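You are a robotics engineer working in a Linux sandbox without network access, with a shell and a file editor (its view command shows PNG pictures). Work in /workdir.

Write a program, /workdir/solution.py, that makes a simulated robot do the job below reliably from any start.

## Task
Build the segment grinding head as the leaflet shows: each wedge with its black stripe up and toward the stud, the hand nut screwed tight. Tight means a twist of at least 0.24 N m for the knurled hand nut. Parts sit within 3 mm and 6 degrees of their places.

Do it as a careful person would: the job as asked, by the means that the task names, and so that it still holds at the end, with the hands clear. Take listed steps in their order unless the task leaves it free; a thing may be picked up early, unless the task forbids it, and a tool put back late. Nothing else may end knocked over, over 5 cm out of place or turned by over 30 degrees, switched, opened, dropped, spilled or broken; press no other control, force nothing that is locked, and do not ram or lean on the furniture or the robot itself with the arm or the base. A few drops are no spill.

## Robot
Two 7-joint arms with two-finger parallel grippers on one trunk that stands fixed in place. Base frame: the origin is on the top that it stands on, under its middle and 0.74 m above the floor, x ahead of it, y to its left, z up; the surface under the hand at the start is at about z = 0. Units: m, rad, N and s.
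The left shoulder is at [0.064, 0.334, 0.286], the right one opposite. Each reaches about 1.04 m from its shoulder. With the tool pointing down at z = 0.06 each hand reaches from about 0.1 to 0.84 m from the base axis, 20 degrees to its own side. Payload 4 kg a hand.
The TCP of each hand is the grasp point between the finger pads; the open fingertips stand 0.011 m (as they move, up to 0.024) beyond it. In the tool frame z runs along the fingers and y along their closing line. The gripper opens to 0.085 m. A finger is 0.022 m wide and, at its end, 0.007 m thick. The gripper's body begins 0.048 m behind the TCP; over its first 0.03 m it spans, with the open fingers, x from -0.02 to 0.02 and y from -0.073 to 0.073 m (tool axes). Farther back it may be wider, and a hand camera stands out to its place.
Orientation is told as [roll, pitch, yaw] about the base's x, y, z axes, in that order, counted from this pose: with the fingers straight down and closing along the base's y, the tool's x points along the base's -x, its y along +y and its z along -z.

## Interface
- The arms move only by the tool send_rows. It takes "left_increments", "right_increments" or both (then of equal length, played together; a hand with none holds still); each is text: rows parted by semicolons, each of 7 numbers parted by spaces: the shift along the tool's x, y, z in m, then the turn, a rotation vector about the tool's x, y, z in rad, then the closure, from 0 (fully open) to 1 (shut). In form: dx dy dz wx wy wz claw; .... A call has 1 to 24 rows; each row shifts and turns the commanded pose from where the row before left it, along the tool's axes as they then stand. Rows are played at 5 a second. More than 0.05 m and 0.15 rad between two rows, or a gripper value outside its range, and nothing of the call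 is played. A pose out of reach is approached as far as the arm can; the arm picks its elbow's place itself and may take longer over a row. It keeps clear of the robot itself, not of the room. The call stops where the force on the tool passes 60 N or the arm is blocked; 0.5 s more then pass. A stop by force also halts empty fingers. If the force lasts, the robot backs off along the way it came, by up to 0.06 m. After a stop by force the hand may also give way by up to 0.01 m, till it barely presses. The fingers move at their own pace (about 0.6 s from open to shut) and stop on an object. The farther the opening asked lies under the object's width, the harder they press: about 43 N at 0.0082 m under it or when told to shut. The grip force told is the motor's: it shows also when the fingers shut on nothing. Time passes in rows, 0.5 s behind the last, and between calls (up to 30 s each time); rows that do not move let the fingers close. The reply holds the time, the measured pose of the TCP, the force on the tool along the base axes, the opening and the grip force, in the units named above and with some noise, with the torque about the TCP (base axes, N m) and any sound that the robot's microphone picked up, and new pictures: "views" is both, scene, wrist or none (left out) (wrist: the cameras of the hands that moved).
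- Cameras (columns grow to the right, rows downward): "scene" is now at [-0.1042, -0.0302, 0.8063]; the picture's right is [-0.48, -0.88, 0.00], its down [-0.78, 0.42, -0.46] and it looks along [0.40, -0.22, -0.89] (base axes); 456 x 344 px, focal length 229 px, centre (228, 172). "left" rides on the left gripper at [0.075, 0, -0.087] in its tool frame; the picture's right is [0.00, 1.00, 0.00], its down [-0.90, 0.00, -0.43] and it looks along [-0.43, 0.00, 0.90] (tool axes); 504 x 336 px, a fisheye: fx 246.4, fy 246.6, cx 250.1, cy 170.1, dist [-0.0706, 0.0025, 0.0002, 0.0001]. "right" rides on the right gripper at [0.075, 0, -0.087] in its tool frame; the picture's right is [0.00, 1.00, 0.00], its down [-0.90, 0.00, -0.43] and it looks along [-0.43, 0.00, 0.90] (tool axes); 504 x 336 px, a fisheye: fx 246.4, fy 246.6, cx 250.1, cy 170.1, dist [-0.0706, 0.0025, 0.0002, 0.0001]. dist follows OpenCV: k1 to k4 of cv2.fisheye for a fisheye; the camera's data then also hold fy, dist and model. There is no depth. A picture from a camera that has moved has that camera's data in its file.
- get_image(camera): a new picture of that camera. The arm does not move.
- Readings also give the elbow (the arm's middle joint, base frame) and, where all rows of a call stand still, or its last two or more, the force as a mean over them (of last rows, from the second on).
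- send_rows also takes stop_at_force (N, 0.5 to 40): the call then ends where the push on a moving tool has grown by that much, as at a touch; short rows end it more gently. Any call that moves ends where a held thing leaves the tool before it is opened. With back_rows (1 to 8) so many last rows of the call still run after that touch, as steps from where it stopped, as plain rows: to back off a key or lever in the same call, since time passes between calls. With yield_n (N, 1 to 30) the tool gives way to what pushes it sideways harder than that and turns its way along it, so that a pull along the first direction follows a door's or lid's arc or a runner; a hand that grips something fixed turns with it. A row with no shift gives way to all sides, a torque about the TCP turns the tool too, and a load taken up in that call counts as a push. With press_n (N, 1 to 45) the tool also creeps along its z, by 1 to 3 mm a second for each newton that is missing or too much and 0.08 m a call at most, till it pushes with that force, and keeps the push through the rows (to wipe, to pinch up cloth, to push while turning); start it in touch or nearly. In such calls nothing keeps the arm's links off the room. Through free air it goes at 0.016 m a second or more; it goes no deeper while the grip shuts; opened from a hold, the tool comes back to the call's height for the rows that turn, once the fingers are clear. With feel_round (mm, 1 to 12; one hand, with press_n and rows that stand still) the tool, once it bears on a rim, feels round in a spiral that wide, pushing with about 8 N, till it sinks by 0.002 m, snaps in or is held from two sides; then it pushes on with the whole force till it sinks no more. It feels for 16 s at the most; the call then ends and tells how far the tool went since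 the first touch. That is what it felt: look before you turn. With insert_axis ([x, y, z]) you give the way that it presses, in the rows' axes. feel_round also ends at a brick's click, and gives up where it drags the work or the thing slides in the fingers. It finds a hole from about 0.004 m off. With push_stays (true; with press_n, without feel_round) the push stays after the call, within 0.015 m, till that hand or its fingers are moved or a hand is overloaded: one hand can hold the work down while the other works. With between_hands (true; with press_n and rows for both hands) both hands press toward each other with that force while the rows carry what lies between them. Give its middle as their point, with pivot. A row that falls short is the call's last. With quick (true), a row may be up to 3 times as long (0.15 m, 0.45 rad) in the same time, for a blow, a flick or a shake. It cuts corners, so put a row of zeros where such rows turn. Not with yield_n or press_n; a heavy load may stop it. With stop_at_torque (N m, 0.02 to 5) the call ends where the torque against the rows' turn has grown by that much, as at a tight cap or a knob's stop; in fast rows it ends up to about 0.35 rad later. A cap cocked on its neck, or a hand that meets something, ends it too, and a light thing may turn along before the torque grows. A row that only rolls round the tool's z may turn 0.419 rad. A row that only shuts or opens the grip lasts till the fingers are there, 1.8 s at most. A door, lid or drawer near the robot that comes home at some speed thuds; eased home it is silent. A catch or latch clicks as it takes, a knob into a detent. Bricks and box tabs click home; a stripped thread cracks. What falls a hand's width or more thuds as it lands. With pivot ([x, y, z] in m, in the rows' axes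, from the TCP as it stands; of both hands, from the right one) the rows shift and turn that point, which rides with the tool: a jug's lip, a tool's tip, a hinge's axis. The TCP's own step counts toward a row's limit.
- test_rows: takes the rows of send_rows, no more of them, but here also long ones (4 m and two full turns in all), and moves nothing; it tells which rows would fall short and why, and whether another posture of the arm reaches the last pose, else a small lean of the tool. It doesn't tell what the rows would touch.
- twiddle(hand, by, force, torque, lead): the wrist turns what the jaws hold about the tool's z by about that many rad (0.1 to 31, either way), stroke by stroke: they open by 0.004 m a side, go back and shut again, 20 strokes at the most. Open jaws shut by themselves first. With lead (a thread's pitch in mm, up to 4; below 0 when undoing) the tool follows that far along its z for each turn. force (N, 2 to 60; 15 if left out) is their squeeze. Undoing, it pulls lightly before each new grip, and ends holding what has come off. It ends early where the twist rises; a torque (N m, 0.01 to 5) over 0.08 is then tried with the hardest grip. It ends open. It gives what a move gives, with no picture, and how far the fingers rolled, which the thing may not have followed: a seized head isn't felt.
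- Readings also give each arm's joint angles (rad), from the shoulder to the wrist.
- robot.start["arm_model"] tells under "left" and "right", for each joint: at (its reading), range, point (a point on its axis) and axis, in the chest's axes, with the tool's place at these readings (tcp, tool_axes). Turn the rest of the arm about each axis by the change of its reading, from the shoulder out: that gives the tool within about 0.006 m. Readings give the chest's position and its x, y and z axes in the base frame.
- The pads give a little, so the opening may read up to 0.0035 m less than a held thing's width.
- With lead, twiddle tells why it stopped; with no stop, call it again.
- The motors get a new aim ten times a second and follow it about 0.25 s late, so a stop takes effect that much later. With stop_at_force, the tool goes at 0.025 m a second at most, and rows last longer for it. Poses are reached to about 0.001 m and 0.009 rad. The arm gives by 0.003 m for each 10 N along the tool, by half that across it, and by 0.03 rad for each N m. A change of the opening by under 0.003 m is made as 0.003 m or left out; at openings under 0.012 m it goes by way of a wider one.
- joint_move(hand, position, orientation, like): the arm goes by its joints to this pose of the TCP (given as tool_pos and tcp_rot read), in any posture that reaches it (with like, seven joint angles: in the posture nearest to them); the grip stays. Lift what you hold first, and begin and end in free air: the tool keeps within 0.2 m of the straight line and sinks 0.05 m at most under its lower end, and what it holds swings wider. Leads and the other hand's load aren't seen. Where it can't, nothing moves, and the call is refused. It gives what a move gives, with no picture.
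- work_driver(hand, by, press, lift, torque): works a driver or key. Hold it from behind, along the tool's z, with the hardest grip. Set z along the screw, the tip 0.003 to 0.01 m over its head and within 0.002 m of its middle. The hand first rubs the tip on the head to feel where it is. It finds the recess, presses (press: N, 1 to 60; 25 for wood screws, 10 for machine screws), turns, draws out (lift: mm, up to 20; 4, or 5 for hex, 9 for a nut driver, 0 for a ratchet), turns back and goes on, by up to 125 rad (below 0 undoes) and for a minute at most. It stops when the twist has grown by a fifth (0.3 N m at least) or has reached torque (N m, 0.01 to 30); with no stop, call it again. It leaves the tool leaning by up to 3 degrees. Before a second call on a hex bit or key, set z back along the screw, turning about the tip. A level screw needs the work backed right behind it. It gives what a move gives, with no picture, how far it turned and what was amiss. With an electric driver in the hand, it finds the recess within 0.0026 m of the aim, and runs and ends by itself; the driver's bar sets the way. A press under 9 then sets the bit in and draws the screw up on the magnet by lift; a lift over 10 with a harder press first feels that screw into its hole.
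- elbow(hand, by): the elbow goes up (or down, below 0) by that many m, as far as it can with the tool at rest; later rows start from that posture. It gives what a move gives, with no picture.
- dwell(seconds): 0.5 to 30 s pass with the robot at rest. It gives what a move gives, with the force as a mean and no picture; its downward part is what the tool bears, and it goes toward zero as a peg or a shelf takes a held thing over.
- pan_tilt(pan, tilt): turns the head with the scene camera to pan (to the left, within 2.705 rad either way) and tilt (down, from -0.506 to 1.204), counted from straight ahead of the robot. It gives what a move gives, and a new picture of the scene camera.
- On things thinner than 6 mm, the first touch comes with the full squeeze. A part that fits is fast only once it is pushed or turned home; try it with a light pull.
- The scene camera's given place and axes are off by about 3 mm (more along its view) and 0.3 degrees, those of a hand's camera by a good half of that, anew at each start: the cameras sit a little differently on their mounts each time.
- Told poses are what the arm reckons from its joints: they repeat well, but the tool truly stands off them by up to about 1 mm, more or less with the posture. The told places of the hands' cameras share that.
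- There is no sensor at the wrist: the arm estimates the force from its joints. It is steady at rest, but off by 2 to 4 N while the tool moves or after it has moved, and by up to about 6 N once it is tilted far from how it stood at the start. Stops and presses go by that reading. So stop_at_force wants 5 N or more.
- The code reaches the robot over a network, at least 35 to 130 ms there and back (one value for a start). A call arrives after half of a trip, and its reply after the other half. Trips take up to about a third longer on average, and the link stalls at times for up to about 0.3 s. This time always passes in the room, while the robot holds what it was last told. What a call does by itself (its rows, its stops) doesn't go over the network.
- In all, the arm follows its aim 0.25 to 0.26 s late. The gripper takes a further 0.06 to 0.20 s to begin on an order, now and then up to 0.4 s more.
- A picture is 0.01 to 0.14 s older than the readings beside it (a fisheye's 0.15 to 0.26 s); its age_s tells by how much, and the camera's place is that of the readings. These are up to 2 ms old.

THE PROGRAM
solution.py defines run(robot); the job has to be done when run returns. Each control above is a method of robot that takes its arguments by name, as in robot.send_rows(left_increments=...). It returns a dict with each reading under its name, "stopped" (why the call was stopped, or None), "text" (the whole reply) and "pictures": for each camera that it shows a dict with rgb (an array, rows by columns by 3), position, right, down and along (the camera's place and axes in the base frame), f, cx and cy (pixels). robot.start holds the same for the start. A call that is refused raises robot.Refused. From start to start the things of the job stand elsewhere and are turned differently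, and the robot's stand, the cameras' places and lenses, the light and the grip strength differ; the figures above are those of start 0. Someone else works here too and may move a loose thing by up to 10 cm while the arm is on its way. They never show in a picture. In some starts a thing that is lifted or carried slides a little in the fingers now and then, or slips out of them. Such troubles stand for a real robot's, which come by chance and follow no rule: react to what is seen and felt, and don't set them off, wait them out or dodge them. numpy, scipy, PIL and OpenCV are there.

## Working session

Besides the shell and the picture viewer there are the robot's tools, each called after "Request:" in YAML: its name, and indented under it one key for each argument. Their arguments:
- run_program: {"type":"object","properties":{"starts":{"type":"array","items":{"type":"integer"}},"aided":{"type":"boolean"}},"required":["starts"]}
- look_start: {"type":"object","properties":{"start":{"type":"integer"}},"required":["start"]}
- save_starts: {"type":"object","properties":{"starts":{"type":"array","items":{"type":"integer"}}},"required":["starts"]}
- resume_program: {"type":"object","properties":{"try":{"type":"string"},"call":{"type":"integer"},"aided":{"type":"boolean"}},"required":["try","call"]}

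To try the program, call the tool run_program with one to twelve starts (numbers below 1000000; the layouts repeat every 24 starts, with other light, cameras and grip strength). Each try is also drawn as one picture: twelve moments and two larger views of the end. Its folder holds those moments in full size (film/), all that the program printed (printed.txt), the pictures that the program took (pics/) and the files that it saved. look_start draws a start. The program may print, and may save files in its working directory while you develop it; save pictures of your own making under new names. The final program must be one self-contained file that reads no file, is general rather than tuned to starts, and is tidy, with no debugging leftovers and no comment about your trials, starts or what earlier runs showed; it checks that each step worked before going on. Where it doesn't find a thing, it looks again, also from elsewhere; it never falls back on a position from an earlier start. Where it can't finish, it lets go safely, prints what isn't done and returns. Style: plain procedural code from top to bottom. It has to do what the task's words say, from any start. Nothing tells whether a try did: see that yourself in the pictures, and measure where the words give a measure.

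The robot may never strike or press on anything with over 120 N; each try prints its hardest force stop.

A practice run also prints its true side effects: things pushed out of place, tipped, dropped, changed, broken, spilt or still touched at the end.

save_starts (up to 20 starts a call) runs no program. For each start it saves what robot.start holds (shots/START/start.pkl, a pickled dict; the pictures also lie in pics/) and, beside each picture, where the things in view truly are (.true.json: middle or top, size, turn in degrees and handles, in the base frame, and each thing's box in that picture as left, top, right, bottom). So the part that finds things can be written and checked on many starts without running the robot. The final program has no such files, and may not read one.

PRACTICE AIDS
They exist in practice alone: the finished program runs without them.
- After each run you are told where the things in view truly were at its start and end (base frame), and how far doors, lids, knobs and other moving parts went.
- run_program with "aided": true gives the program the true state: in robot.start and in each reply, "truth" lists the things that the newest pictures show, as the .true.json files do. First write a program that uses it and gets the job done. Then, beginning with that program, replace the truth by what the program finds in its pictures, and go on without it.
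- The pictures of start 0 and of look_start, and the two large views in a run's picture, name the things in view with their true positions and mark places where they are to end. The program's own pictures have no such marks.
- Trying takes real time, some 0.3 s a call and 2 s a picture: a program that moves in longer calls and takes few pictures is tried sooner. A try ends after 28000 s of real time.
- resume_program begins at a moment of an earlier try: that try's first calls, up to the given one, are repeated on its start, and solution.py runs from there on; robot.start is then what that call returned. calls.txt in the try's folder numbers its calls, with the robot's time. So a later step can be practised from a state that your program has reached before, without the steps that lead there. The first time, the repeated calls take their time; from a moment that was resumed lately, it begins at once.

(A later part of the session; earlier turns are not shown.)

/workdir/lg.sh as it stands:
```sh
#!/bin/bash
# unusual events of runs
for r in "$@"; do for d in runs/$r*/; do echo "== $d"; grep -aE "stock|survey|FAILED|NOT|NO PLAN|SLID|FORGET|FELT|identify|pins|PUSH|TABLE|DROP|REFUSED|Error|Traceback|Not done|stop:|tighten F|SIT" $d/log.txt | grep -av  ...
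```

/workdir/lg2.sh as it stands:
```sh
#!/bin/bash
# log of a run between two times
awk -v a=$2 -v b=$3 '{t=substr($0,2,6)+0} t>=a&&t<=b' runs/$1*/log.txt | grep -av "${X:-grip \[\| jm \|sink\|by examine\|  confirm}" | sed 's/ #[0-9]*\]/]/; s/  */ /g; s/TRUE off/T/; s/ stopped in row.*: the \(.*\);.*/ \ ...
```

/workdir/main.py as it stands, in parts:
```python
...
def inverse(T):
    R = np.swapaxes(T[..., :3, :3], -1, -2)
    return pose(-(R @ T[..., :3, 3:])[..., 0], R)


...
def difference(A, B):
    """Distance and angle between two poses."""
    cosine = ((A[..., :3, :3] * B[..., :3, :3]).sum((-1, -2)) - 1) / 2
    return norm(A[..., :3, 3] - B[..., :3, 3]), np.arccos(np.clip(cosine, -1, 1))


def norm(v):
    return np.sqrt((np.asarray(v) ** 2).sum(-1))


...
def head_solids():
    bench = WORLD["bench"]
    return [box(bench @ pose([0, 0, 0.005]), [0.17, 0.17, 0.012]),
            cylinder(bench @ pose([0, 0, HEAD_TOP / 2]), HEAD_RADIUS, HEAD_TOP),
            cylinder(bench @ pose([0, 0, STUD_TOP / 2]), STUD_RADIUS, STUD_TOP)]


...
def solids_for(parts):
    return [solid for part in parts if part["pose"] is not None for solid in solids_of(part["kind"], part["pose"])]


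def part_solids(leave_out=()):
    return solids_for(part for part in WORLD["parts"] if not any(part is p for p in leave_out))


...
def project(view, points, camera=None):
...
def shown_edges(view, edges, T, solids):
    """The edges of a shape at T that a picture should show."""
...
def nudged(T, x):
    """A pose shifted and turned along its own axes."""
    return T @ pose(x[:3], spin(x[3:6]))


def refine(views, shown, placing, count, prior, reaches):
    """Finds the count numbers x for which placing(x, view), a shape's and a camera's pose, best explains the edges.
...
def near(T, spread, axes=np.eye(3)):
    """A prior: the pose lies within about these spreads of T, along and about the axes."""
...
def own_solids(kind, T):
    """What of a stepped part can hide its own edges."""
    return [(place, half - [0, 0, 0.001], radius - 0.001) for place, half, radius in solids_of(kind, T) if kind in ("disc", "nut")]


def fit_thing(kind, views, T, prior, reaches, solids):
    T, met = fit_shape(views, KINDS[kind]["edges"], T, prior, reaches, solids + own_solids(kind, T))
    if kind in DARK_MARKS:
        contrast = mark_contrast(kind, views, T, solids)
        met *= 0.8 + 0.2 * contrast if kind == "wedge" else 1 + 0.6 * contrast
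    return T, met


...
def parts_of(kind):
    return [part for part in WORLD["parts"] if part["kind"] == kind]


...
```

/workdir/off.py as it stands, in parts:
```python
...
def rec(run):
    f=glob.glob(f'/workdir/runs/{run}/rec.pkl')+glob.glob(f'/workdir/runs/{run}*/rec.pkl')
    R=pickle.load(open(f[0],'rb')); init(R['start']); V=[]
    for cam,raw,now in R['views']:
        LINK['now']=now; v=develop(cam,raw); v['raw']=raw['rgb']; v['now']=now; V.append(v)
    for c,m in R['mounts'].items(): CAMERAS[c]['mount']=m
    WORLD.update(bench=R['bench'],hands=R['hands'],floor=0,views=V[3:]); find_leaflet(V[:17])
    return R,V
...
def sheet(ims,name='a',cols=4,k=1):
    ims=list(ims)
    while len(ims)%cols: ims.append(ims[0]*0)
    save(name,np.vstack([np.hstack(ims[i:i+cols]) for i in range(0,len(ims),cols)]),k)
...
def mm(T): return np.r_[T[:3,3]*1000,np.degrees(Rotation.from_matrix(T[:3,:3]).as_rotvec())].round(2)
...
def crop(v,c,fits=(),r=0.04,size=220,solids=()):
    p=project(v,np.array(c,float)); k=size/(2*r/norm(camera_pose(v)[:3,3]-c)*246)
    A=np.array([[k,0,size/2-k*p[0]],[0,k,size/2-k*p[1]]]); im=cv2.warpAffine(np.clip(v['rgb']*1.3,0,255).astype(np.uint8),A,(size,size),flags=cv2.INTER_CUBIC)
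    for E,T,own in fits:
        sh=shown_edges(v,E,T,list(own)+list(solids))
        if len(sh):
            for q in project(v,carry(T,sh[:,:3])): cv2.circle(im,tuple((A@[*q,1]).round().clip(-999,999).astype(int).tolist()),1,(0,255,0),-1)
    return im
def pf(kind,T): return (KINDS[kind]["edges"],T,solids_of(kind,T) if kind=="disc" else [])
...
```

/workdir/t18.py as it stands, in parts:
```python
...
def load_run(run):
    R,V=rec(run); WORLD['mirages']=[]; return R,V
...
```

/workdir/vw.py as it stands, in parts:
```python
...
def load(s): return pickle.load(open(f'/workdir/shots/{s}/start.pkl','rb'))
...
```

```bash
cd /workdir; N=40 W=170 ./lg2.sh 029_start65 100 500; echo; N=60 W=170 ./lg2.sh 029_start74 1050 1600
```

```text
[ 107.4] stock {'wedge': (0, 1)} ['left', 'right']
[ 107.4] plan pin left head cost 1.4 [ -9.2 -232.5 28.4]  w 10 tilt 0
[ 151.3] SLID [ 1.4 0. -2.7] -2.98 T [-0.6 -1.5 -3.2] tilt 0 (mine 3)
[ 167.6] plan pin left head cost 1.6 [ -70.6 -233.8 28.5]  w 10 tilt 0
[ 178.5] stop: send_rows held thing left the tool
[ 179.7] FORGET pin by note [ -71. -233. 175.]
[ 181.7] TAKE FAILED 0.0099 0.0
[ 197.5] pins [('0.41', '[ -48.9 -305.7 5. ] up [-0.17 0.98 0. ]', 'T [ 3.2 -0.3 0. ] tilt 90 (mine 90)'), ('0.10', '[ 69.2 -315.3 22.5] ', 'TRUE off [-114.9 8.9 -17.5] t
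[ 215.2] pins [('0.47', '[ -47.9 -305.7 5. ] up [-0.17 0.98 0. ]', 'T [ 2.2 -0.3 0. ] tilt 90 (mine 90)')]
[ 215.2] plan pin left head cost 5.6 [ -47.9 -305.7 5. ] up [-0.17 0.98 0. ] w 10 tilt 30
[ 223.7] stop: send_rows held thing left the tool
[ 225.0] FORGET pin by note [ -44. -322. 130.]
[ 227.1] TAKE FAILED 0.0095 0.0
[ 243.8] pins [('0.38', '[ -42.4 -329.2 5. ] up [-0.17 0.98 0. ]', 'T [2.7 0.1 0. ] tilt 90 (mine 90)'), ('0.11', '[ 71.8 -326.3 22.5] ', 'TRUE off [-111.5 -3. -17.5] til
[ 261.6] pins []
[ 261.6] pins [('0.11', '[ 71.8 -326.3 22.5] ', 'T [-184.5 -57. -17.5] tilt 90 (mine 0)'), ('0.07', '[ 96.8 -331. 22.5] up [0. 0. 1.]', 'TRUE off [-209.5 -52.4 -17.5] til
[ 261.6] survey
[ 311.9] pins [('0.08', '[-1.7 49.1 58. ] ', 'T [ 1.8 -81.3 5. ] tilt 0 (mine 0)'), ('0.07', '[-95.1 197.3 22.5] up [ 0. -0. 1.]', 'TRUE off [ 95.6 -229.3 40.5] tilt 0 (m
[ 311.9] survey
[ 424.3] pins [('0.07', '[-115. -383. 5.] up [-0.5 0.87 0. ]', 'T [2.2 0.1 0. ] tilt 90 (mine 90)'), ('0.06', '[ 184. -106. 5.] up [-0.09 1. 0. ]', 'TRUE off [-184.2 73.4
[ 456.0] cpu 203.8 pictures 68

[1053.1] screw 12.5 12.497 None z 134.1 w 53.6
[1117.1] screw 12.5 6.58 None z 132.9 w 52.8
[1117.9] stop: twiddle the grip shut on nothing 
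[1149.8] screw 12.5 0.873 the grip shut on nothing z 140.4 w 0.0
[1150.7] FORGET nut by note [-18. -25. 140.]
[1150.7] tighten False
[1150.7] DELIVER FAILED lost
[1164.8] identify nut 3 0.31 [-69.7 -74.2 21. ]  
[1164.8] identify nut 3 0.32 [-69.1 -72.4 27.1]  
[1164.8] identify nut 3 0.25 [-188. -189.6 18.2] up [-0.77 0.64 0. ] 
[1164.8] identify nut 3 0.28 [ 176.1 -207.8 91.2] up [ 0.28 0.95 -0.17] 
[1164.8] identify nut 3 0.27 [-77.2 -49.9 45.9] up [-1. -0.02 -0. ] 
[1164.8] identify nut 3 0.23 [ 59.8 -74.6 18.1] up [-0.5 0.87 0. ] 
[1164.8] identify nut 3 0.24 [-173.2 -155.5 43.4] up [-0.92 0.29 0.26] 
[1164.8] identify nut 3 0.37 [-56. -76.3 25.5] up [-0.01 -1. -0. ] 
[1164.8] identify nut 3 0.29 [-170.9 90.3 16.3] up [0.27 0.78 0.57] 
[1177.0] identify nut 2 0.23 [-55.8 -82.5 27.2] up [0. 1. 0.] 
[1177.0] identify nut 3 0.31 [-69.7 -74.2 21. ]  
[1177.0] identify nut 3 0.32 [-69.1 -72.4 27.1]  
[1177.0] identify nut 3 0.25 [-188. -189.6 18.2] up [-0.77 0.64 0. ] 
[1177.0] identify nut 3 0.28 [ 176.1 -207.8 91.2] up [ 0.28 0.95 -0.17] 
[1177.0] identify nut 3 0.27 [-77.2 -49.9 45.9] up [-1. -0.02 -0. ] 
[1177.0] identify nut 3 0.23 [ 59.8 -74.6 18.1] up [-0.5 0.87 0. ] 
[1177.0] identify nut 3 0.24 [-173.2 -155.5 43.4] up [-0.92 0.29 0.26] 
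[1177.0] identify nut 3 0.36 [-69. -72.5 27.2]  
[1177.0] identify nut 3 0.29 [-170.9 90.3 16.3] up [0.27 0.78 0.57] 
[1209.4] identify nut 3 0.20 [-55.2 -75.1 15.6]  
[1209.4] identify nut 3 0.26 [-59.9 -73.5 36.1]  
[1209.4] identify nut 3 0.29 [-80.9 -59. 27.7] up [ 0.72 0.66 -0.23] 
[1209.4] identify nut 3 0.25 [-188. -189.6 18.2] up [-0.77 0.64 0. ] 
[1209.4] identify nut 3 0.28 [ 176.1 -207.8 91.2] up [ 0.28 0.95 -0.17] 
[1209.4] identify nut 3 0.27 [-77.2 -49.9 45.9] up [-1. -0.02 -0. ] 
[1209.4] identify nut 3 0.23 [ 59.8 -74.6 18.1] up [-0.5 0.87 0. ] 
[1209.4] identify nut 3 0.24 [-173.2 -155.5 43.4] up [-0.92 0.29 0.26] 
[1209.4] identify nut 3 0.00
[1209.4] identify nut 3 0.29 [-170.9 90.3 16.3] up [0.27 0.78 0.57] 
[1209.4] survey
[1263.9] identify nut 13 0.19 [-196.7 -189.9 10. ]  T [196.2 190.2 96. ] tilt 0 (mine 0)
[1263.9] identify nut 13 0.14 [ 287.6 -257.7 18.1] up [0.58 0.81 0. ] T [-288.3 257.2 87.9] tilt 0 (mine 90)
[1263.9] identify nut 13 0.36 [-414.4 -379.5 15.1] up [ 0.68 0.26 -0.68] T [413.6 380. 90.9] tilt 0 (mine 47)
[1263.9] identify nut 13 0.00
[1263.9] identify nut 13 0.33 [-59.8 -77.2 22.9] up [ 0.74 0.66 -0.16] T [59.4 77.2 83.1] tilt 0 (mine 81)
[1263.9] identify nut 13 0.16 [ 261.5 -241.3 18.1] up [0.58 0.82 0. ] T [-262.1 240.9 87.9] tilt 0 (mine 90)
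[1263.9] identify nut 13 0.14 [ 292.3 -251.2 10. ]  T [-292.9 250.7 96. ] tilt 0 (mine 0)
[1263.9] identify nut 13 0.00
[1263.9] identify nut 13 0.11 [ 290.9 -257.2 18.1] up [0.04 1. 0. ] T [-291.5 256.7 87.9] tilt 0 (mine 90)
[1263.9] identify nut 13 0.27 [ -1.4 -564.1 10.6] up [ 0. -0.86 0.51] T [ 0.3 564.1 95.4] tilt 0 (mine 59)
[1295.2] travel failed right
[1298.4] travel failed right
[1326.7] identify nut 3 0.02 [-410.1 -379.4 14.5] up [-0.7 -0.2 0.69] T [409.3 379.9 91.5] tilt 0 (mine 47)
[1326.7] identify nut 13 0.19 [-196.7 -189.9 10. ]  T [196.2 190.2 96. ] tilt 0 (mine 0)
[1326.7] identify nut 13 0.14 [ 287.6 -257.7 18.1] up [0.58 0.81 0. ] T [-288.3 257.2 87.9] tilt 0 (mine 90)
[1326.7] identify nut 13 0.35 [-424.8 -392.3 10. ] up [ 0. -0. -1.] T [424. 392.9 96. ] tilt 0 (mine 0)
[1326.7] identify nut 13 0.00
[1326.7] identify nut 13 0.33 [-59.8 -77.2 22.9] up [ 0.74 0.66 -0.16] T [59.4 77.2 83.1] tilt 0 (mine 81)
[1326.7] identify nut 13 0.16 [ 261.5 -241.3 18.1] up [0.58 0.82 0. ] T [-262.1 240.9 87.9] tilt 0 (mine 90)
[1326.7] identify nut 13 0.14 [ 292.3 -251.2 10. ]  T [-292.9 250.7 96. ] tilt 0 (mine 0)
[1326.7] identify nut 13 0.00
[1326.7] identify nut 13 0.11 [ 290.9 -257.2 18.1] up [0.04 1. 0. ] T [-291.5 256.7 87.9] tilt 0 (mine 90)
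[1326.7] identify nut 13 0.27 [ -1.4 -564.1 10.6] up [ 0. -0.86 0.51] T [ 0.3 564.1 95.4] tilt 0 (mine 59)
```

```bash
cd /workdir; N=70 W=150 ./lg.sh 029_start73
```

```text
== runs/029_start73/
[ 64.6] stock {'disc': (0, 1), 'wedge': (0, 1), 'sleeve': (0, 1)} ['right']
[ 98.4] SLID [ 0.8 -0. -1. ] -2.75 T [-0.8 -1.8 -2.1] tilt 0 (mine 3)
[ 157.1] identify sleeve 3 0.44 [ 86.1 -94.9 9.9] up [ 0. -0.4 0.92] T [-0.5 -0.1 1.1] tilt 22 (mine 24)
[ 191.6] DOES NOT SIT sleeve 0 0.58 T [-0.2 0.1 0.5] tilt 0 (mine 0)
[ 228.6] identify wedge 3 0.33 [-167.4 -84.9 19.9]  T [0.1 1.2 0.1] tilt 0 (mine 0)
[ 398.4] identify disc 3 0.36 [-121.5 348.5 12.9]  T [-0.1 -1.2 0.1] tilt 0 (mine 0)
[ 504.2] SLID [-0.2 0. 5.5] -1.15 T [-1.2 -1.7 -1.1] tilt 0 (mine 1)
[ 591.9] DOES NOT SIT segment 2 0.66 T [-0.9 0.2 -0. ] tilt 0 (mine 0)
[ 591.9] DOES NOT SIT segment 3 0.58 T [-0.3 0.1 -0. ] tilt 0 (mine 0)
[ 591.9] DOES NOT SIT segment 1 0.71 T [-0.8 0.2 -0. ] tilt 0 (mine 0)
[ 622.4] DOES NOT SIT segment 3 0.51 T [-0.3 0.1 -0. ] tilt 0 (mine 0)
[ 642.8] DOES NOT SIT segment 1 0.47 T [-0.8 0.2 -0. ] tilt 0 (mine 0)
[ 658.8] identify segment 3 0.39 [ 0.3 -72.1 75.2] up [ 0. -0. 1.] T [-0.6 0.2 2.8] tilt 0 (mine 0)
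[ 679.4] identify segment 3 0.33 [-62.6 36.1 75.6]  T [-0.6 0. 2.4] tilt 0 (mine 0)
[ 696.4] SLID [ 0.3 0. -2.4] -1.15 T [-1.3 -1. -0.6] tilt 0 (mine 1)
[ 721.1] DOES NOT SIT segment 2 0.66 T [-0.9 0.2 -0. ] tilt 0 (mine 0)
[ 721.1] DOES NOT SIT segment 3 0.57 T [-1.3 0.1 -0. ] tilt 0 (mine 0)
[ 721.1] DOES NOT SIT segment 4 0.72 T [-0.6 -0. -0. ] tilt 0 (mine 0)
[ 751.7] DOES NOT SIT segment 3 0.51 T [-1.3 0.1 -0. ] tilt 0 (mine 0)
[ 767.1] DOES NOT SIT segment 4 0.51 T [-0.6 -0. -0. ] tilt 0 (mine 0)
[ 780.5] identify segment 3 0.43 [ -0.4 -72.1 74.4]  T [-0.9 0.2 3.6] tilt 0 (mine 0)
[ 796.0] identify segment 3 0.42 [ 62.1 -36.6 75.1]  T [-0.4 0.6 2.9] tilt 0 (mine 0)
[ 860.3] DOES NOT SIT segment 2 0.64 T [-0.9 0.2 -0. ] tilt 0 (mine 0)
[ 860.3] DOES NOT SIT segment 3 0.56 T [-0.3 0.1 -0. ] tilt 0 (mine 0)
[ 860.3] DOES NOT SIT segment 4 0.69 T [ 0.4 -1. -0. ] tilt 0 (mine 0)
[ 891.1] DOES NOT SIT segment 3 0.49 T [-0.3 0.1 -0. ] tilt 0 (mine 0)
[ 919.7] identify segment 3 0.40 [ 0.7 -73.2 73.2] up [ 0. -0. 1.] T [-1. 1.2 4.8] tilt 0 (mine 0)
[ 936.0] SLID [ 0.2 0. -4.5] 1.15 T [-0.5 0.6 -0.3] tilt 0 (mine 1)
[ 957.1] DOES NOT SIT segment 2 0.66 T [-0.9 0.2 -0. ] tilt 0 (mine 0)
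[ 957.1] DOES NOT SIT segment 4 0.70 T [ 0.4 -1. -0. ] tilt 0 (mine 0)
[ 974.5] DOES NOT SIT segment 2 0.49 T [-0.9 0.2 -0. ] tilt 0 (mine 0)
[ 991.2] DOES NOT SIT segment 4 0.52 T [ 0.4 -1. -0. ] tilt 0 (mine 0)
[1004.5] identify segment 3 0.46 [-62.3 -35.9 76.5]  T [-0.9 0.1 1.5] tilt 0 (mine 0)
[1021.9] identify segment 3 0.39 [ 62.2 -36.2 75. ]  T [ 0.5 -0.8 3. ] tilt 0 (mine 0)
[1041.0] SLID [ 0.3 -0. -2.9] -1.15 T [-0.9 0.3 0.3] tilt 0 (mine 1)
[1062.9] DOES NOT SIT segment 5 0.62 T [-0.5 -1. -0. ] tilt 0 (mine 0)
[1062.9] DOES NOT SIT segment 3 0.54 T [-0.3 0.1 -0. ] tilt 0 (mine 0)
[1062.9] DOES NOT SIT segment 4 0.71 T [ 0.4 -0. -0. ] tilt 0 (mine 0)
[1062.9] DOES NOT SIT segment 0 0.65 T [-1.1 0.1 -0. ] tilt 0 (mine 0)
[1077.5] DOES NOT SIT segment 5 0.55 T [-0.5 -1. -0. ] tilt 0 (mine 0)
[1090.8] DOES NOT SIT segment 3 0.46 T [-0.3 0.1 -0. ] tilt 0 (mine 0)
[1136.6] identify segment 3 0.42 [62.3 35.2 75. ]  T [-0.4 -0.2 3. ] tilt 0 (mine 0)
[1150.5] identify segment 3 0.39 [ 0.4 -72.2 75.4] up [ 0. -0. 1.] T [-0.7 0.3 2.6] tilt 0 (mine 0)
[1186.6] DOES NOT SIT segment 5 0.59 T [ 0.5 -0. -0. ] tilt 0 (mine 0)
[1186.6] DOES NOT SIT segment 4 0.66 T [ 0.4 -0. -0. ] tilt 0 (mine 0)
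[1186.6] DOES NOT SIT segment 0 0.63 T [-1.1 0.1 -0. ] tilt 0 (mine 0)
[1235.4] DOES NOT SIT segment 0 0.50 T [-1.1 0.1 -0. ] tilt 0 (mine 0)
[1253.4] identify segment 3 0.36 [-0.5 72.3 74.5]  T [-0.6 -0.2 3.5] tilt 0 (mine 0)
[1269.5] SLID [ 0.8 -0. -3.9] -1.15 T [-1. -1.3 -0.1] tilt 1 (mine 1)
[1294.0] DOES NOT SIT segment 5 0.59 T [ 0.5 -0. -0. ] tilt 0 (mine 0)
[1294.0] DOES NOT SIT segment 4 0.71 T [ 0.4 -0. -0. ] tilt 0 (mine 0)
[1308.9] DOES NOT SIT segment 5 0.51 T [ 0.5 -0. -0. ] tilt 0 (mine 0)
[1339.6] identify segment 3 0.40 [63.2 35.6 74.9]  T [-0.4 0.4 3.1] tilt 0 (mine 0)
[1377.7] DOES NOT SIT segment 5 0.57 T [-0.5 1. -0. ] tilt 0 (mine 0)
[1377.7] DOES NOT SIT segment 4 0.69 T [ 0.4 -0. -0. ] tilt 0 (mine 0)
[1392.5] DOES NOT SIT segment 5 0.54 T [-0.5 1. -0. ] tilt 0 (mine 0)
[1423.6] identify segment 3 0.44 [62.5 36.1 75.2]  T [-0.6 0.9 2.8] tilt 0 (mine 0)
[1441.0] SLID [ 1.1 -0. -2.7] -0.92 T [-1.1 -0. -0.2] tilt 1 (mine 1)
[1463.9] DOES NOT SIT segment 5 0.60 T [ 0.5 -0. -0. ] tilt 0 (mine 0)
[1463.9] DOES NOT SIT segment 4 0.70 T [ 0.4 -0. -0. ] tilt 0 (mine 0)
[1478.8] DOES NOT SIT segment 5 0.51 T [ 0.5 -0. -0. ] tilt 0 (mine 0)
[1509.4] identify segment 3 0.42 [62.6 35.5 75. ]  T [0.3 0.5 3. ] tilt 0 (mine 0)
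[1526.6] SLID [ 0.8 -0. -2.9] -1.15 T [-0.9 0.4 -0.1] tilt 0 (mine 1)
[1549.6] DOES NOT SIT segment 5 0.58 T [ 0.5 -0. -0. ] tilt 0 (mine 0)
[1549.6] DOES NOT SIT segment 4 0.72 T [ 0.4 -0. -0. ] tilt 0 (mine 0)
[1564.2] DOES NOT SIT segment 5 0.48 T [ 0.5 -0. -0. ] tilt 0 (mine 0)
[1580.9] DOES NOT SIT segment 4 0.51 T [ 0.4 -0. -0. ] tilt 0 (mine 0)
[1595.0] identify segment 3 0.41 [63.2 35.4 75.2]  T [-0.3 0.6 2.8] tilt 0 (mine 0)
[1612.3] identify segment 3 0.40 [ 62.4 -35.9 75. ]  T [ 0.3 -0.1 3. ] tilt 0 (mine 0)
[1630.9] SLID [ 0.4 -0. -2.5] -0.92 T [ 0. -0.2 0.1] tilt 0 (mine 1)
```

```bash
cd /workdir; X=zzz N=40 W=190 ./lg2.sh 029_start74 860 1152; echo; grep -a "screw\|tighten" runs/029_start{85,68,64,69,76}/log.txt | cut -c1-150; grep -a -n twiddle runs/029_start74/calls.txt | cut -c1-400
```

```text
[ 874.9] sink [-0.08 0.4 12.41] -> [ 0.54 0.02 10.11]
[ 874.9] stop: send_rows stopped in row 2 (left hand): it sank and bears again, or is held from two sides; the commanded pose is now the measured one 
[ 880.6] FELT [0.37 0.15 9.31] stopped in row 2 (left hand): it sank and bears again, or is held from
[ 932.0] screw 12.5 12.497 None z 139.5 w 52.4
[ 992.3] screw 12.5 12.497 None z 136.2 w 53.6
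[1053.1] screw 12.5 12.497 None z 134.1 w 53.6
[1117.1] screw 12.5 6.58 None z 132.9 w 52.8
[1117.9] stop: twiddle the grip shut on nothing 
[1149.8] screw 12.5 0.873 the grip shut on nothing z 140.4 w 0.0
[1150.7] FORGET nut by note [-18. -25. 140.]
[1150.7] tighten False
[1150.7] DELIVER FAILED lost

runs/029_start85/log.txt:[ 719.8 #547]   screw 12.5 12.497 None z 135.9 w 51.9
runs/029_start85/log.txt:[ 773.0 #549]   screw 12.5 12.497 None z 132.5 w 51.9
runs/029_start85/log.txt:[ 835.1 #551]   screw 12.5 12.497 None z 129.9 w 51.9
runs/029_start85/log.txt:[ 859.6 #553]   screw 12.5 0.628 the twist at the wrist rose to the torque asked for z 127.9 w 52.5
runs/029_start85/log.txt:[ 859.6 #553]   tighten True
runs/029_start68/log.txt:[ 846.5 #616]   screw 12.5 12.497 None z 131.9 w 52.1
runs/029_start68/log.txt:[ 909.7 #618]   screw 12.5 12.497 None z 127.9 w 52.1
runs/029_start68/log.txt:[ 972.9 #620]   screw 12.5 12.497 None z 123.4 w 52.1
runs/029_start68/log.txt:[ 987.0 #622]   screw 12.5 0.367 the twist at the wrist rose to the torque asked for z 123.2 w 52.1
runs/029_start68/log.txt:[ 987.0 #622]   tighten True
runs/029_start64/log.txt:[ 868.9 #659]   screw 12.5 12.497 None z 131.9 w 53.1
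runs/029_start64/log.txt:[ 929.7 #661]   screw 12.5 12.497 None z 128.2 w 53.1
runs/029_start64/log.txt:[ 992.5 #663]   screw 12.5 12.497 None z 125.0 w 53.1
runs/029_start64/log.txt:[1008.3 #665]   screw 12.5 0.646 the twist at the wrist rose to the torque asked for z 123.9 w 52.5
runs/029_start64/log.txt:[1008.3 #665]   tighten True
runs/029_start69/log.txt:[ 971.5 #683]   screw 12.5 12.497 None z 132.3 w 52.2
runs/029_start69/log.txt:[1031.6 #685]   screw 12.5 12.497 None z 129.1 w 52.2
runs/029_start69/log.txt:[1093.6 #687]   screw 12.5 12.497 None z 125.0 w 52.2
runs/029_start69/log.txt:[1108.8 #689]   screw 12.5 0.646 the twist at the wrist rose to the torque asked for z 123.8 w 52.2
runs/029_start69/log.txt:[1108.8 #689]   tighten True
runs/029_start76/log.txt:[ 635.1 #490]   screw 12.5 12.497 None z 131.9 w 53.6
runs/029_start76/log.txt:[ 697.0 #492]   screw 12.5 12.497 None z 128.6 w 53.6
runs/029_start76/log.txt:[ 760.4 #494]   screw 12.5 12.497 None z 124.1 w 53.6
runs/029_start76/log.txt:[ 775.6 #496]   screw 12.5 0.471 the twist at the wrist rose to the torque asked for z 123.7 w 53.1
runs/029_start76/log.txt:[ 775.6 #496]   tighten True
648:648 932.0 s twiddle
650:650 992.3 s twiddle
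652:652 1053.1 s twiddle
654:654 1117.1 s twiddle
656:656 1149.8 s twiddle
```

```bash
cd /workdir; X=zzz N=40 W=190 ./lg2.sh 029_start74 810 876; sed -n 640,660p runs/029_start74/calls.txt | cut -c1-200; for r in 85 68 64 69 76 66 67 71 72 73; do grep -a "plan nut" runs/029_start$r/log.txt | cut -c1-150; done
```

```text
[ 814.9] confirm 0.71 [-0.1 0.3 0. ] T [ 0.3 -0.2 0.5] tilt 0 (mine 0)
[ 837.0] sink [ 0.17 -0.2 21.81] -> [ 0.12 -0.11 -0.79]
[ 852.5] plan nut left head cost 2.2 [131.2 -33.2 10. ] up [ 0. -0. 1.] w 36 tilt 0
[ 859.0] confirm 0.57 [ 0.3 -0.3 -0. ] 
[ 874.9] sink [-0.08 0.4 12.41] -> [ 0.54 0.02 10.11]
[ 874.9] stop: send_rows stopped in row 2 (left hand): it sank and bears again, or is held from two sides; the commanded pose is now the measured one 
640 869.7 s send_rows
641 870.5 s send_rows
642 870.7 s get_image
643 871.6 s send_rows
644 872.5 s send_rows
645 873.3 s send_rows
646 874.9 s send_rows
647 880.6 s send_rows
648 932.0 s twiddle
649 932.8 s send_rows
650 992.3 s twiddle
651 993.1 s send_rows
652 1053.1 s twiddle
653 1053.9 s send_rows
654 1117.1 s twiddle
655 1117.9 s send_rows
656 1149.8 s twiddle
657 1150.7 s send_rows
658 1150.8 s test_rows
659 1153.3 s send_rows
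660 1154.1 s send_rows
[ 626.6 #521] plan nut right head cost 1.0 [-198.  -365.5   10. ] up [0. 0. 1.] w 36 tilt 0
[ 700.7 #544] plan nut right head cost 1.0 [  73.8 -294.4   10. ] up [-0.  0.  1.] w 36 tilt 0
[ 769.3 #595] plan nut right head cost 0.9 [-160.3 -299.2   10. ] up [ 0. -0.  1.] w 36 tilt 0
[ 789.4 #637] plan nut right head cost 1.0 [  -5.6 -309.    10. ] up [-0.  0.  1.] w 36 tilt 0
[ 897.0 #662] plan nut right head cost 0.9 [-140.6  -96.8   10. ] up [0. 0. 1.] w 36 tilt 0
[ 546.2 #466] plan nut right head cost 1.8 [-183.1 -149.5   10. ] up [0. 0. 1.] w 36 tilt 0
[ 632.7 #513] plan nut right TABLE cost 8.4 [-218.8    2.6    9.9] up [ 0. -0.  1.] w 36 tilt 30
[ 660.1 #532] plan nut right head cost 1.1 [  0.3 339.5  10. ] up [ 0. -0.  1.] w 36 tilt 0
[ 563.4 #464] plan nut right head cost 1.0 [  62.1 -384.9   10. ] up [-0.  0.  1.] w 36 tilt 0
[ 714.7 #553] plan nut right head cost 1.0 [ -17.  -402.5   10. ] up [0. 0. 1.] w 36 tilt 0
[ 583.6 #477] plan nut right head cost 1.1 [   5.6 -314.2   10. ] up [0. 0. 1.] w 36 tilt 0
[1873.2 #1557] plan nut right head cost 1.1 [-144.5 -296.9   10. ] up [0. 0. 1.] w 36 tilt 0
```

```bash
cd /workdir; cat t18.py | head -30; cat > t38.py <<'E'
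"z bias of seated parts in the inspection views"
from t18 import *
from multiprocessing import Pool
def one(run):
    R,V=load_run(run); f=R['travels'][-1]; WORLD.update(f['world']); out=run
    mid=WORLD['bench'][:3,3]+.07*UP
    nutplan=[t['now']['clock'] for t in R['travels'] if all(p['place'] is not None for p in t['world']['parts'] if p['kind']=='segment')]
    if not nutplan: return out
    vs=[v for v in V if v['now']['clock']>nutplan[0] and v['camera'] in HANDS][:2]
    offs=[]
    for p in parts_of('segment'):
        solids=head_solids()[:2]+solids_for([q for q in WORLD['parts'] if q is not p and q['kind']!='nut'])
        T,met=fit_thing('segment',vs,p['pose'],near(p['pose'],[.002,.002,.002,.04,.04,.04]),[4,3,2,1.5],solids)
        offs.append((T[2,3]-p['pose'][2,3])*1000)
    return '%s %s mount %s %s'%(run,np.round(offs,1),vs[0]['camera'],mm(CAMERAS[vs[0]['camera']]['mount']))
if __name__=='__main__':
    import glob
    for r in Pool(6).map(one,[d.split('/')[1] for d in sorted(glob.glob('runs/029*')+glob.glob('runs/024*'))]): print(r)
E
nproc; python t38.py
```

```text
"replays the examine calls and grip checks of recorded runs"
from off import *
NAMES=dict(pin='drive pin',sleeve='nylon sleeve',wedge='brass wedge',disc='clamp disc',segment='grinding segment',nut='hand nut')
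def load_run(run):
    R,V=rec(run); WORLD['mirages']=[]; return R,V
def true_at(R,i,kind,p):
    ts=[t for T in R['truth'][max(0,i-3):i+1] for t in T or [] if NAMES[kind] in t['name']]
    return min(ts,key=lambda t:norm(t['centre']-p)) if ts else None
def examines(run):
    R,V=load_run(run); groups={}
    for k in R.get('kept',[]):
        if k['tag']=='identify': groups.setdefault(k['now']['clock'],[]).append(k)
    for c,g in groups.items():
        k=g[0]; WORLD.update(parts=k['parts'],bench=k['bench']); idx=sorted({x['view']['index'] for x in g}); views=[V[i] for i in idx]
        t=true_at(R,idx[-1]-2,k['kind'],k['T'][:3,3])
        if t is None or norm(V[idx[0]]['told'][:3,3]-k['T'][:3,3])>.33: continue
        T,s=identify(k['kind'],clues_for(k['kind'],views),k['T'][:3,3])
        print(run,c,k['kind'],'%.2f'%s,*(() if T is None else (((t['centre']-T[:3,3])*1000).round(1),'tilt',t['tilt'],round(np.degrees(np.arccos(T[2,2]))),'dyaw',round(np.degrees(wrap(np.radians(t['yaw']-yaw(T))))))))
def grips(run,out):
    R,V=load_run(run)
    for k in R.get('kept',[]):
        if k['tag'] in('held','slid') and k['true']:
            v=V[k['view']['index']]; h=v['camera']; c=np.array(min(k['true'],key=lambda t:norm(t[0]-k['T0'][:3,3]))[0])
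            if norm(c-k['T0'][:3,3])>.02: continue
            ARMS[h].update(part={'kind':k['kind']},grip=inverse(v['tool'])@k['T0'],wide=k['wide']); s=check_grip(h,v); T=v['tool']@ARMS[h]['grip']
            e0,e1=c-k['T0'][:3,3],c-T[:3,3]
            out.append((run,k['now']['clock'],k['kind'],k['wide'],s,e0*1000,e1*1000,np.degrees(difference(T,k['T0'])[1])))
if __name__=='__main__':
    runs=[r.split('/')[1] for p in sys.argv[2:] for r in sorted(glob.glob(f'runs/{p}*/rec.pkl'))]
    if sys.argv[1]=='e':
2
Still running in the background as job /tmp/bash_jobs.1000/f45e288508c6 (pid 8523).
```

```bash
cd /workdir; kill -- -$(cat /tmp/bash_jobs.1000/f45e288508c6/pid); sed -i 's/for r in Pool(6).map(one,\(.*\)): print(r)/for r in map(one,\1): print(r,flush=True)/' t38.py; time timeout 500 python t38.py
```

```text
024_start21 [ 0.5  0.  -0.5 -0.1  1.8 -0.4] mount left [-0.94 -0.96 -1.33  0.03 -0.01 -0.  ]
024_start22 [-0.  -0.3  0.1  0.   0.   0.2] mount right [ 1.34  1.7  -1.59 -0.03  0.01  0.  ]
024_start23 [ 0.7 -2.4 -1.4 -1.9 -1.  -0.4] mount right [ 0.4  -1.68 -2.24  0.01  0.01  0.  ]
024_start37 [-0.4 -0.6  0.   0.3 -0.1  0.3] mount right [ 0.66  1.03 -1.3   0.01 -0.01 -0.  ]
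024_start40 [-0.6 -0.2  0.6 -0.4 -2.5  0.6] mount right [-1.17 -1.63  1.44  0.02 -0.05 -0.01]
024_start43 [-0.  -0.1 -1.2 -0.8 -1.5  0.7] mount right [ 0.98  0.35 -1.86  0.02  0.03  0.01]
024_start44 [-1.1  0.7 -0.1 -0.4 -1.4 -1.2] mount right [-1.3   1.57  3.24 -0.03  0.01  0.  ]
029_start64 [-0.5 -0.4 -1.3  0.5  0.4  1.2] mount right [-0.07 -1.36 -1.89  0.01  0.03  0.01]
029_start65 [-0.6  0.1 -0.2 -0.7  0.2 -0.4] mount left [-0.04 -0.15 -0.04 -0.02 -0.   -0.  ]
029_start66 [-0.  -0.1 -1.2 -0.9  0.2  0.5] mount right [-2.24  0.39 -2.68  0.   -0.04 -0.01]
029_start67 [-2.4  1.  -0.9 -0.6  0.2  0.5] mount right [ 0.09  4.07  2.4  -0.06 -0.01 -0.  ]
029_start68 [-0.4  0.1  0.7 -1.7 -0.2 -0.6] mount right [-2.36  0.18  0.67  0.02 -0.04 -0.01]
029_start69 [-0.1  1.2 -0.7  0.1 -1.  -0.2] mount left [-0.04 -0.95  2.62  0.02  0.03  0.01]
029_start71 [-0.4 -1.7 -0.5 -2.4 -0.5  0.6] mount right [ 0.22 -0.38 -4.2   0.02  0.02  0.01]
029_start72 [ 0.1  0.3  0.1 -0.7 -0.8 -1. ] mount right [ 1.53  0.81  1.76 -0.03  0.   -0.  ]
029_start73 [-0.5 -0.5  0.2 -1.1 -2.1  0.4] mount right [ 1.28 -0.52 -0.43  0.01 -0.01 -0.  ]
029_start74 [-0.   0.6 -0.5 -0.9 -0.5  0.2] mount left [-0.37  1.22 -2.34 -0.02 -0.01 -0.  ]
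029_start76 [-1.6 -0.9  0.3 -0.1 -0.1 -0.5] mount right [-0.01 -0.6  -2.5  -0.    0.01  0.  ]
029_start85 [-2.  -0.6 -0.6 -0.8  0.3  0.1] mount right [-1.57 -0.44 -0.61  0.03 -0.02 -0.  ]
real	3m22.127s
user	3m23.381s
sys	0m7.016s
```

```bash
cd /workdir; cat > t39.py <<'E'
from t18 import *
R,V=load_run('029_start73')
ks=[k for k in R['kept'] if k['tag']=='sits' and k['kind']=='segment']
groups={}
for k in ks: groups.setdefault((k['now']['clock'],tuple(k['T'][:2,3].round(3))),[]).append(k)
ims=[]
for c,g in list(groups.items())[:8]:
    k=g[0]; WORLD.update(parts=k['parts'],bench=k['bench']); vs=[V[x['view']['index']] for x in g]
    me=min([p for p in WORLD['parts'] if p['pose'] is not None],key=lambda p:difference(p['pose'],k['T'])[0])
    solids=head_solids()[:2]+part_solids([me])
    T,met=fit_thing('segment',vs,k['T'],near(k['T'],[.002,.002,.002,.04,.04,.04]),[4,3,2,1.5],solids)
    print(c[0],len(vs),round(met,2),mm(inverse(k['T'])@T),k['T'][2,2].round())
    if len(vs)==3 and len(ims)<6:
        for v in vs: ims.append(crop(v,k['T'][:3,3]+.015*UP,[pf('segment',k['T'])],r=.055,size=400,solids=solids))
sheet(ims,'a',3)
E
python t39.py
```

```text
591.9 2 0.66 [-1.87  0.63 -2.97 -0.73  1.22  1.54] 1.0
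591.9 2 0.58 [ 0.36 -0.59 -2.95 -0.58 -0.32 -1.48] 1.0
591.9 2 0.71 [-1.38 -1.05 -2.64 -0.57 -0.    0.28] 1.0
622.4 3 0.51 [ 0.61 -0.18 -3.43  0.9  -0.75  0.36] 1.0
642.8 3 0.47 [-0.43  0.05 -4.05  0.07 -0.24  0.78] 1.0
721.1 2 0.66 [-1.83  0.54 -2.87 -0.57  1.19  1.48] 1.0
721.1 2 0.57 [ 0.69 -1.52 -2.74 -1.15 -1.3  -1.63] 1.0
721.1 2 0.72 [-0.43  0.74 -3.    0.2   0.91  0.44] 1.0
```

View /workdir/view/a.png

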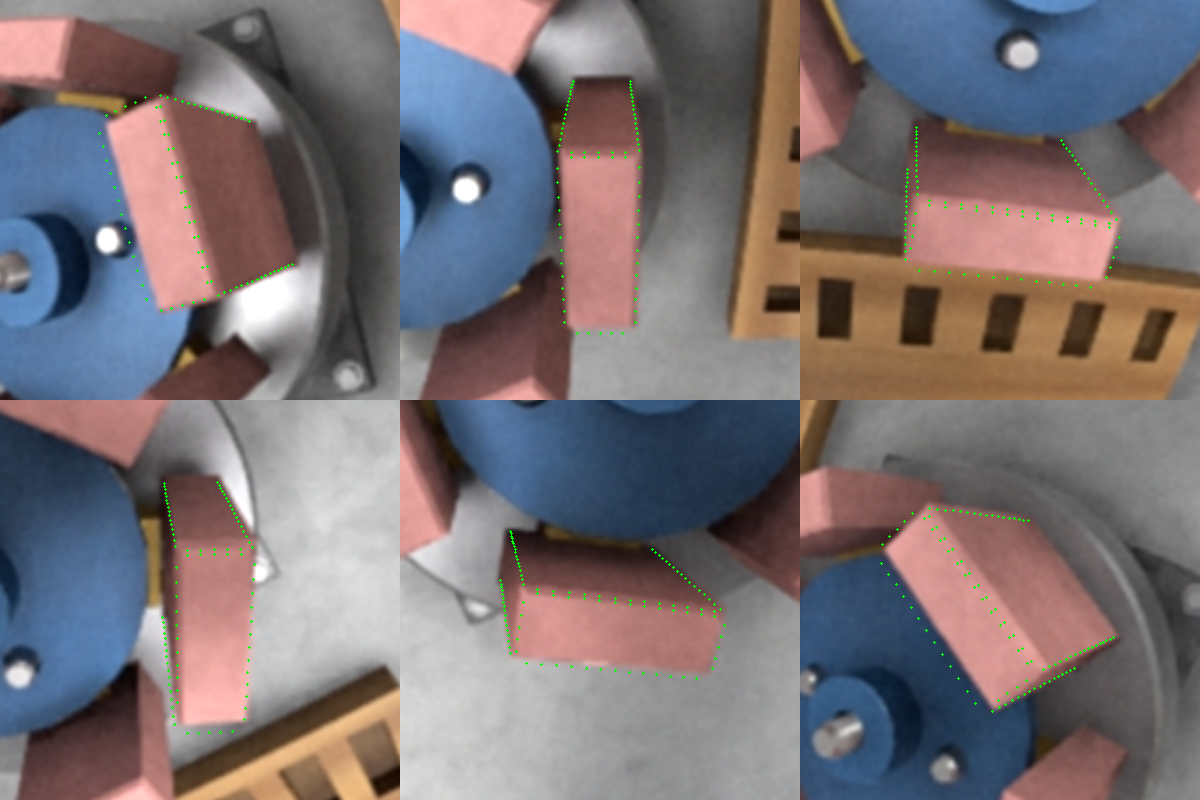

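```bash
cd /workdir; cat > t40.py <<'E'
from t18 import *
def calib_views(R,V,h):
    n=R['travels'][0]
    return [v for v in V[3:] if v['camera']==h and norm(project(v,R['bench'][:3,3]+HEAD_TOP*UP)-[250,115])<15 and v['now']['clock']<70][:4]
if __name__=='__main__':
  for run in sys.argv[1:]:
    R,V=load_run(run); h=R['hands'][0]; vs=calib_views(R,V,h)
    print(run,mm(R['bench']),mm(CAMERAS[h]['mount']),[round(norm(v['told'][:3,3]-R['bench'][:3,3]-HEAD_TOP*UP),2) for v in vs],vs[0]['focal'],vs[0]['centre'],vs[0]['dist'])
    bench=R['bench']
    for sp in ([6e-4,6e-4,8e-4,5e-4,5e-4,5e-4],[2e-3,2e-3,3e-3,3e-3,3e-3,3e-3]):
      spread=np.r_[0.02,0.02,1e-5,1e-5,1e-5,0.1,sp]
      for z0 in (0,-.003,.003):
        x,met=refine(vs,[shown_edges(v,HEAD_EDGES,bench,[]) for v in vs],lambda x,v:(nudged(bench,x),nudged(v['told'],x[6:]+[0,0,z0,0,0,0])),12,lambda x:(x+np.eye(12)[8]*z0)/spread,[5,4,3,3,2,2,1.5])
        x[8]+=z0
        print((x[:2]*1000).round(2),(x[6:9]*1000).round(2),np.degrees(x[9:]).round(3),[round(m.mean(),2) for m in met])
E
python t40.py 029_start73 029_start72
```

```text
029_start73 [ 345.2  -425.09    0.     -0.     -0.      0.09] [ 1.28 -0.52 -0.43  0.01 -0.01 -0.  ] [np.float64(0.31), np.float64(0.21), np.float64(0.31), np.float64(0.21)] [246.4 246.6] [249.5 169.5] [-0.071  0.003  0.     0.   ]
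[-0. -0.] [ 1.27 -0.51 -0.43] [ 0.014 -0.013 -0.003] [np.float64(0.87), np.float64(0.81), np.float64(0.84), np.float64(0.83)]
[-0.01  0.  ] [ 1.27 -0.52 -0.43] [ 0.014 -0.013 -0.003] [np.float64(0.87), np.float64(0.81), np.float64(0.84), np.float64(0.83)]
[-0.  0.] [ 1.28 -0.51 -0.44] [ 0.014 -0.013 -0.003] [np.float64(0.87), np.float64(0.81), np.float64(0.84), np.float64(0.83)]
[0.01 0.  ] [ 1.89 -0.29 -0.37] [ 0.067 -0.132 -0.064] [np.float64(0.87), np.float64(0.82), np.float64(0.86), np.float64(0.84)]
[0.01 0.  ] [ 1.91 -0.27 -0.37] [ 0.071 -0.136 -0.065] [np.float64(0.86), np.float64(0.82), np.float64(0.86), np.float64(0.83)]
[0.   0.01] [ 1.91 -0.28 -0.37] [ 0.07  -0.138 -0.065] [np.float64(0.86), np.float64(0.82), np.float64(0.86), np.float64(0.84)]
029_start72 [ 294.86 -375.71    0.     -0.     -0.      0.08] [ 1.53  0.81  1.76 -0.03  0.   -0.  ] [np.float64(0.31), np.float64(0.21), np.float64(0.31), np.float64(0.21)] [246.4 246.6] [249.5 169.5] [-0.071  0.003  0.     0.   ]
[0. 0.] [1.53 0.81 1.76] [-0.032  0.002 -0.   ] [np.float64(0.85), np.float64(0.84), np.float64(0.89), np.float64(0.88)]
[ 0. -0.] [1.52 0.81 1.77] [-0.033  0.003 -0.   ] [np.float64(0.85), np.float64(0.84), np.float64(0.89), np.float64(0.88)]
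[ 0. -0.] [1.53 0.81 1.76] [-0.032  0.002 -0.   ] [np.float64(0.84), np.float64(0.84), np.float64(0.89), np.float64(0.88)]
[-0.01 -0.  ] [1.8  0.37 1.7 ] [-0.132 -0.052 -0.018] [np.float64(0.86), np.float64(0.85), np.float64(0.89), np.float64(0.88)]
[-0.01 -0.  ] [1.8  0.37 1.7 ] [-0.13  -0.051 -0.016] [np.float64(0.85), np.float64(0.85), np.float64(0.9), np.float64(0.88)]
[-0.01 -0.  ] [1.8  0.35 1.7 ] [-0.135 -0.053 -0.015] [np.float64(0.86), np.float64(0.85), np.float64(0.89), np.float64(0.88)]
```

```bash
cd /workdir; for s in 64 65 66 73 74; do f=$(ls runs/029_start$s/pics/*right.json | head -1); python -c "
import json;d=json.load(open('$f'));print({k:d[k] for k in d if k in('f','fy','cx','cy','dist')})"; done; cat > t41.py <<'E'
from t40 import *
from scipy.optimize import least_squares
def lens_fit(R,V,h,free):
    vs=calib_views(R,V,h); bench=R['bench']; base=[(v['focal'].copy(),v['centre'].copy(),list(v['dist'])) for v in vs]
    spread=np.r_[0.02,0.02,1e-5,1e-5,1e-5,0.1,2e-3,2e-3,3e-3,3e-3,3e-3,3e-3,free]
    def placing(x,v):
        f,c,d=base[0]; v['focal']=f*(1+x[12]); v['centre']=c+x[13:15]*246; v['dist']=[d[0]+x[15],*d[1:]]
        return nudged(bench,x),nudged(v['told'],x[6:])
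    x,met=refine(vs,[shown_edges(v,HEAD_EDGES,bench,[]) for v in vs],placing,16,lambda x:x/spread,[5,4,3,3,2,2,1.5,1.5])
    placing(np.zeros(16),vs[0]); [placing(np.zeros(16),v) for v in vs]
    return x,met
if __name__=='__main__':
  for run in sys.argv[1:]:
    R,V=load_run(run); h=R['hands'][0]
    for free in ([1e-5]*4,[.02,1e-5,1e-5,1e-5],[.02,.01,.01,.02]):
        x,met=lens_fit(R,V,h,free); print(run,(x[6:9]*1000).round(2),np.degrees(x[9:12]).round(2),'f%.2f%%'%(x[12]*100),(x[13:15]*246).round(2),x[15].round(4),round(np.concatenate(met).mean(),3))
E
timeout 500 python t41.py 029_start73 029_start72 029_start67 029_start71
```

```text
{'f': 246.4, 'cx': 250.1, 'cy': 170.1, 'fy': 246.6, 'dist': [-0.0706, 0.0025, 0.0002, 0.0001]}
{'f': 246.4, 'cx': 250.1, 'cy': 170.1, 'fy': 246.6, 'dist': [-0.0706, 0.0025, 0.0002, 0.0001]}
{'f': 246.4, 'cx': 250.1, 'cy': 170.1, 'fy': 246.6, 'dist': [-0.0706, 0.0025, 0.0002, 0.0001]}
{'f': 246.4, 'cx': 250.1, 'cy': 170.1, 'fy': 246.6, 'dist': [-0.0706, 0.0025, 0.0002, 0.0001]}
{'f': 246.4, 'cx': 250.1, 'cy': 170.1, 'fy': 246.6, 'dist': [-0.0706, 0.0025, 0.0002, 0.0001]}
029_start73 [ 1.89 -0.31 -0.38] [ 0.06 -0.13 -0.06] f-0.00% [0. 0.] -0.0 0.844
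029_start73 [ 1.9  -0.46  0.65] [ 0.03 -0.13 -0.07] f-0.40% [0. 0.] -0.0 0.846
029_start73 [ 2.04 -0.39  0.74] [-0.02 -0.01 -0.04] f-0.34% [0.66 0.24] -0.0036 0.847
029_start72 [1.81 0.37 1.71] [-0.13 -0.05 -0.02] f0.00% [ 0. -0.] -0.0 0.871
029_start72 [1.81 0.42 1.52] [-0.12 -0.05 -0.02] f0.08% [ 0. -0.] -0.0 0.87
029_start72 [1.86 0.33 1.8 ] [-0.06  0.02  0.  ] f0.07% [ 0.36 -0.37] -0.0045 0.872
029_start67 [0.36 3.56 2.27] [-0.19 -0.06 -0.06] f-0.00% [ 0. -0.] -0.0 0.822
029_start67 [0.36 3.56 2.34] [-0.19 -0.05 -0.06] f-0.03% [ 0. -0.] -0.0 0.823
029_start67 [0.45 3.41 2.56] [-0.08  0.02 -0.04] f-0.11% [ 0.42 -0.6 ] -0.0009 0.822
029_start71 [-0.27 -0.08 -4.29] [0.08 0.13 0.02] f-0.00% [-0.  0.] -0.0 0.857
029_start71 [-0.25 -0.24 -3.36] [0.05 0.12 0.02] f-0.36% [-0.  0.] -0.0 0.858
029_start71 [-0.31 -0.2  -3.28] [-0.01  0.06  0.  ] f-0.33% [-0.32  0.27] -0.0028 0.857
```

```bash
cd /workdir; cat > t42.py <<'E'
import pickle,sys,glob
for r in sys.argv[1:]:
    R=pickle.load(open(f'runs/{r}/rec.pkl','rb'))
    s={}
    for T in R['truth']:
        for t in T or []: s.setdefault(t['name'],t)
    print(r,[(k[-7:],v['size']) for k,v in s.items() if 'segment' in k or 'wedge' in k][:3])
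print(s['grinding segment'])
E
python t42.py 029_start73 029_start72; cat > t43.py <<'E'
from t18 import *
R,V=load_run(sys.argv[1])
ks=[k for k in R['kept'] if k['tag']=='sits' and k['kind']=='segment']
k=[k for k in ks if k['now']['clock']>620][0]; WORLD.update(parts=k['parts'],bench=k['bench'])
vs=[V[x['view']['index']] for x in ks if x['now']['clock']==k['now']['clock']]
ims=[]
for v in vs:
    solids=part_solids()
    fits=[(HEAD_EDGES,WORLD['bench'],solids)]+[(KINDS[p['kind']]['edges'],p['pose'],head_solids()[:2]+part_solids([p])+own_solids(p['kind'],p['pose'])) for p in WORLD['parts'] if p['place'] is not None]
    ims.append(crop(v,WORLD['bench'][:3,3]+.08*UP,fits,r=.11,size=700))
sheet(ims[:2],'a',2)
E
python t43.py 029_start73
```

```text
029_start73 [('segment', [0.018, 0.05, 0.085]), ('s wedge', [0.016, 0.03, 0.04])]
029_start72 [('segment', [0.018, 0.05, 0.085]), ('s wedge', [0.016, 0.03, 0.04]), (' holder', [0.112, 0.244, 0.018])]
{'name': 'grinding segment', 'centre': [0.011, -0.172, 0.043], 'size': [0.018, 0.05, 0.085], 'yaw': 40.0, 'tilt': 0, 'foot_top_z': [0.0, 0.085]}
```

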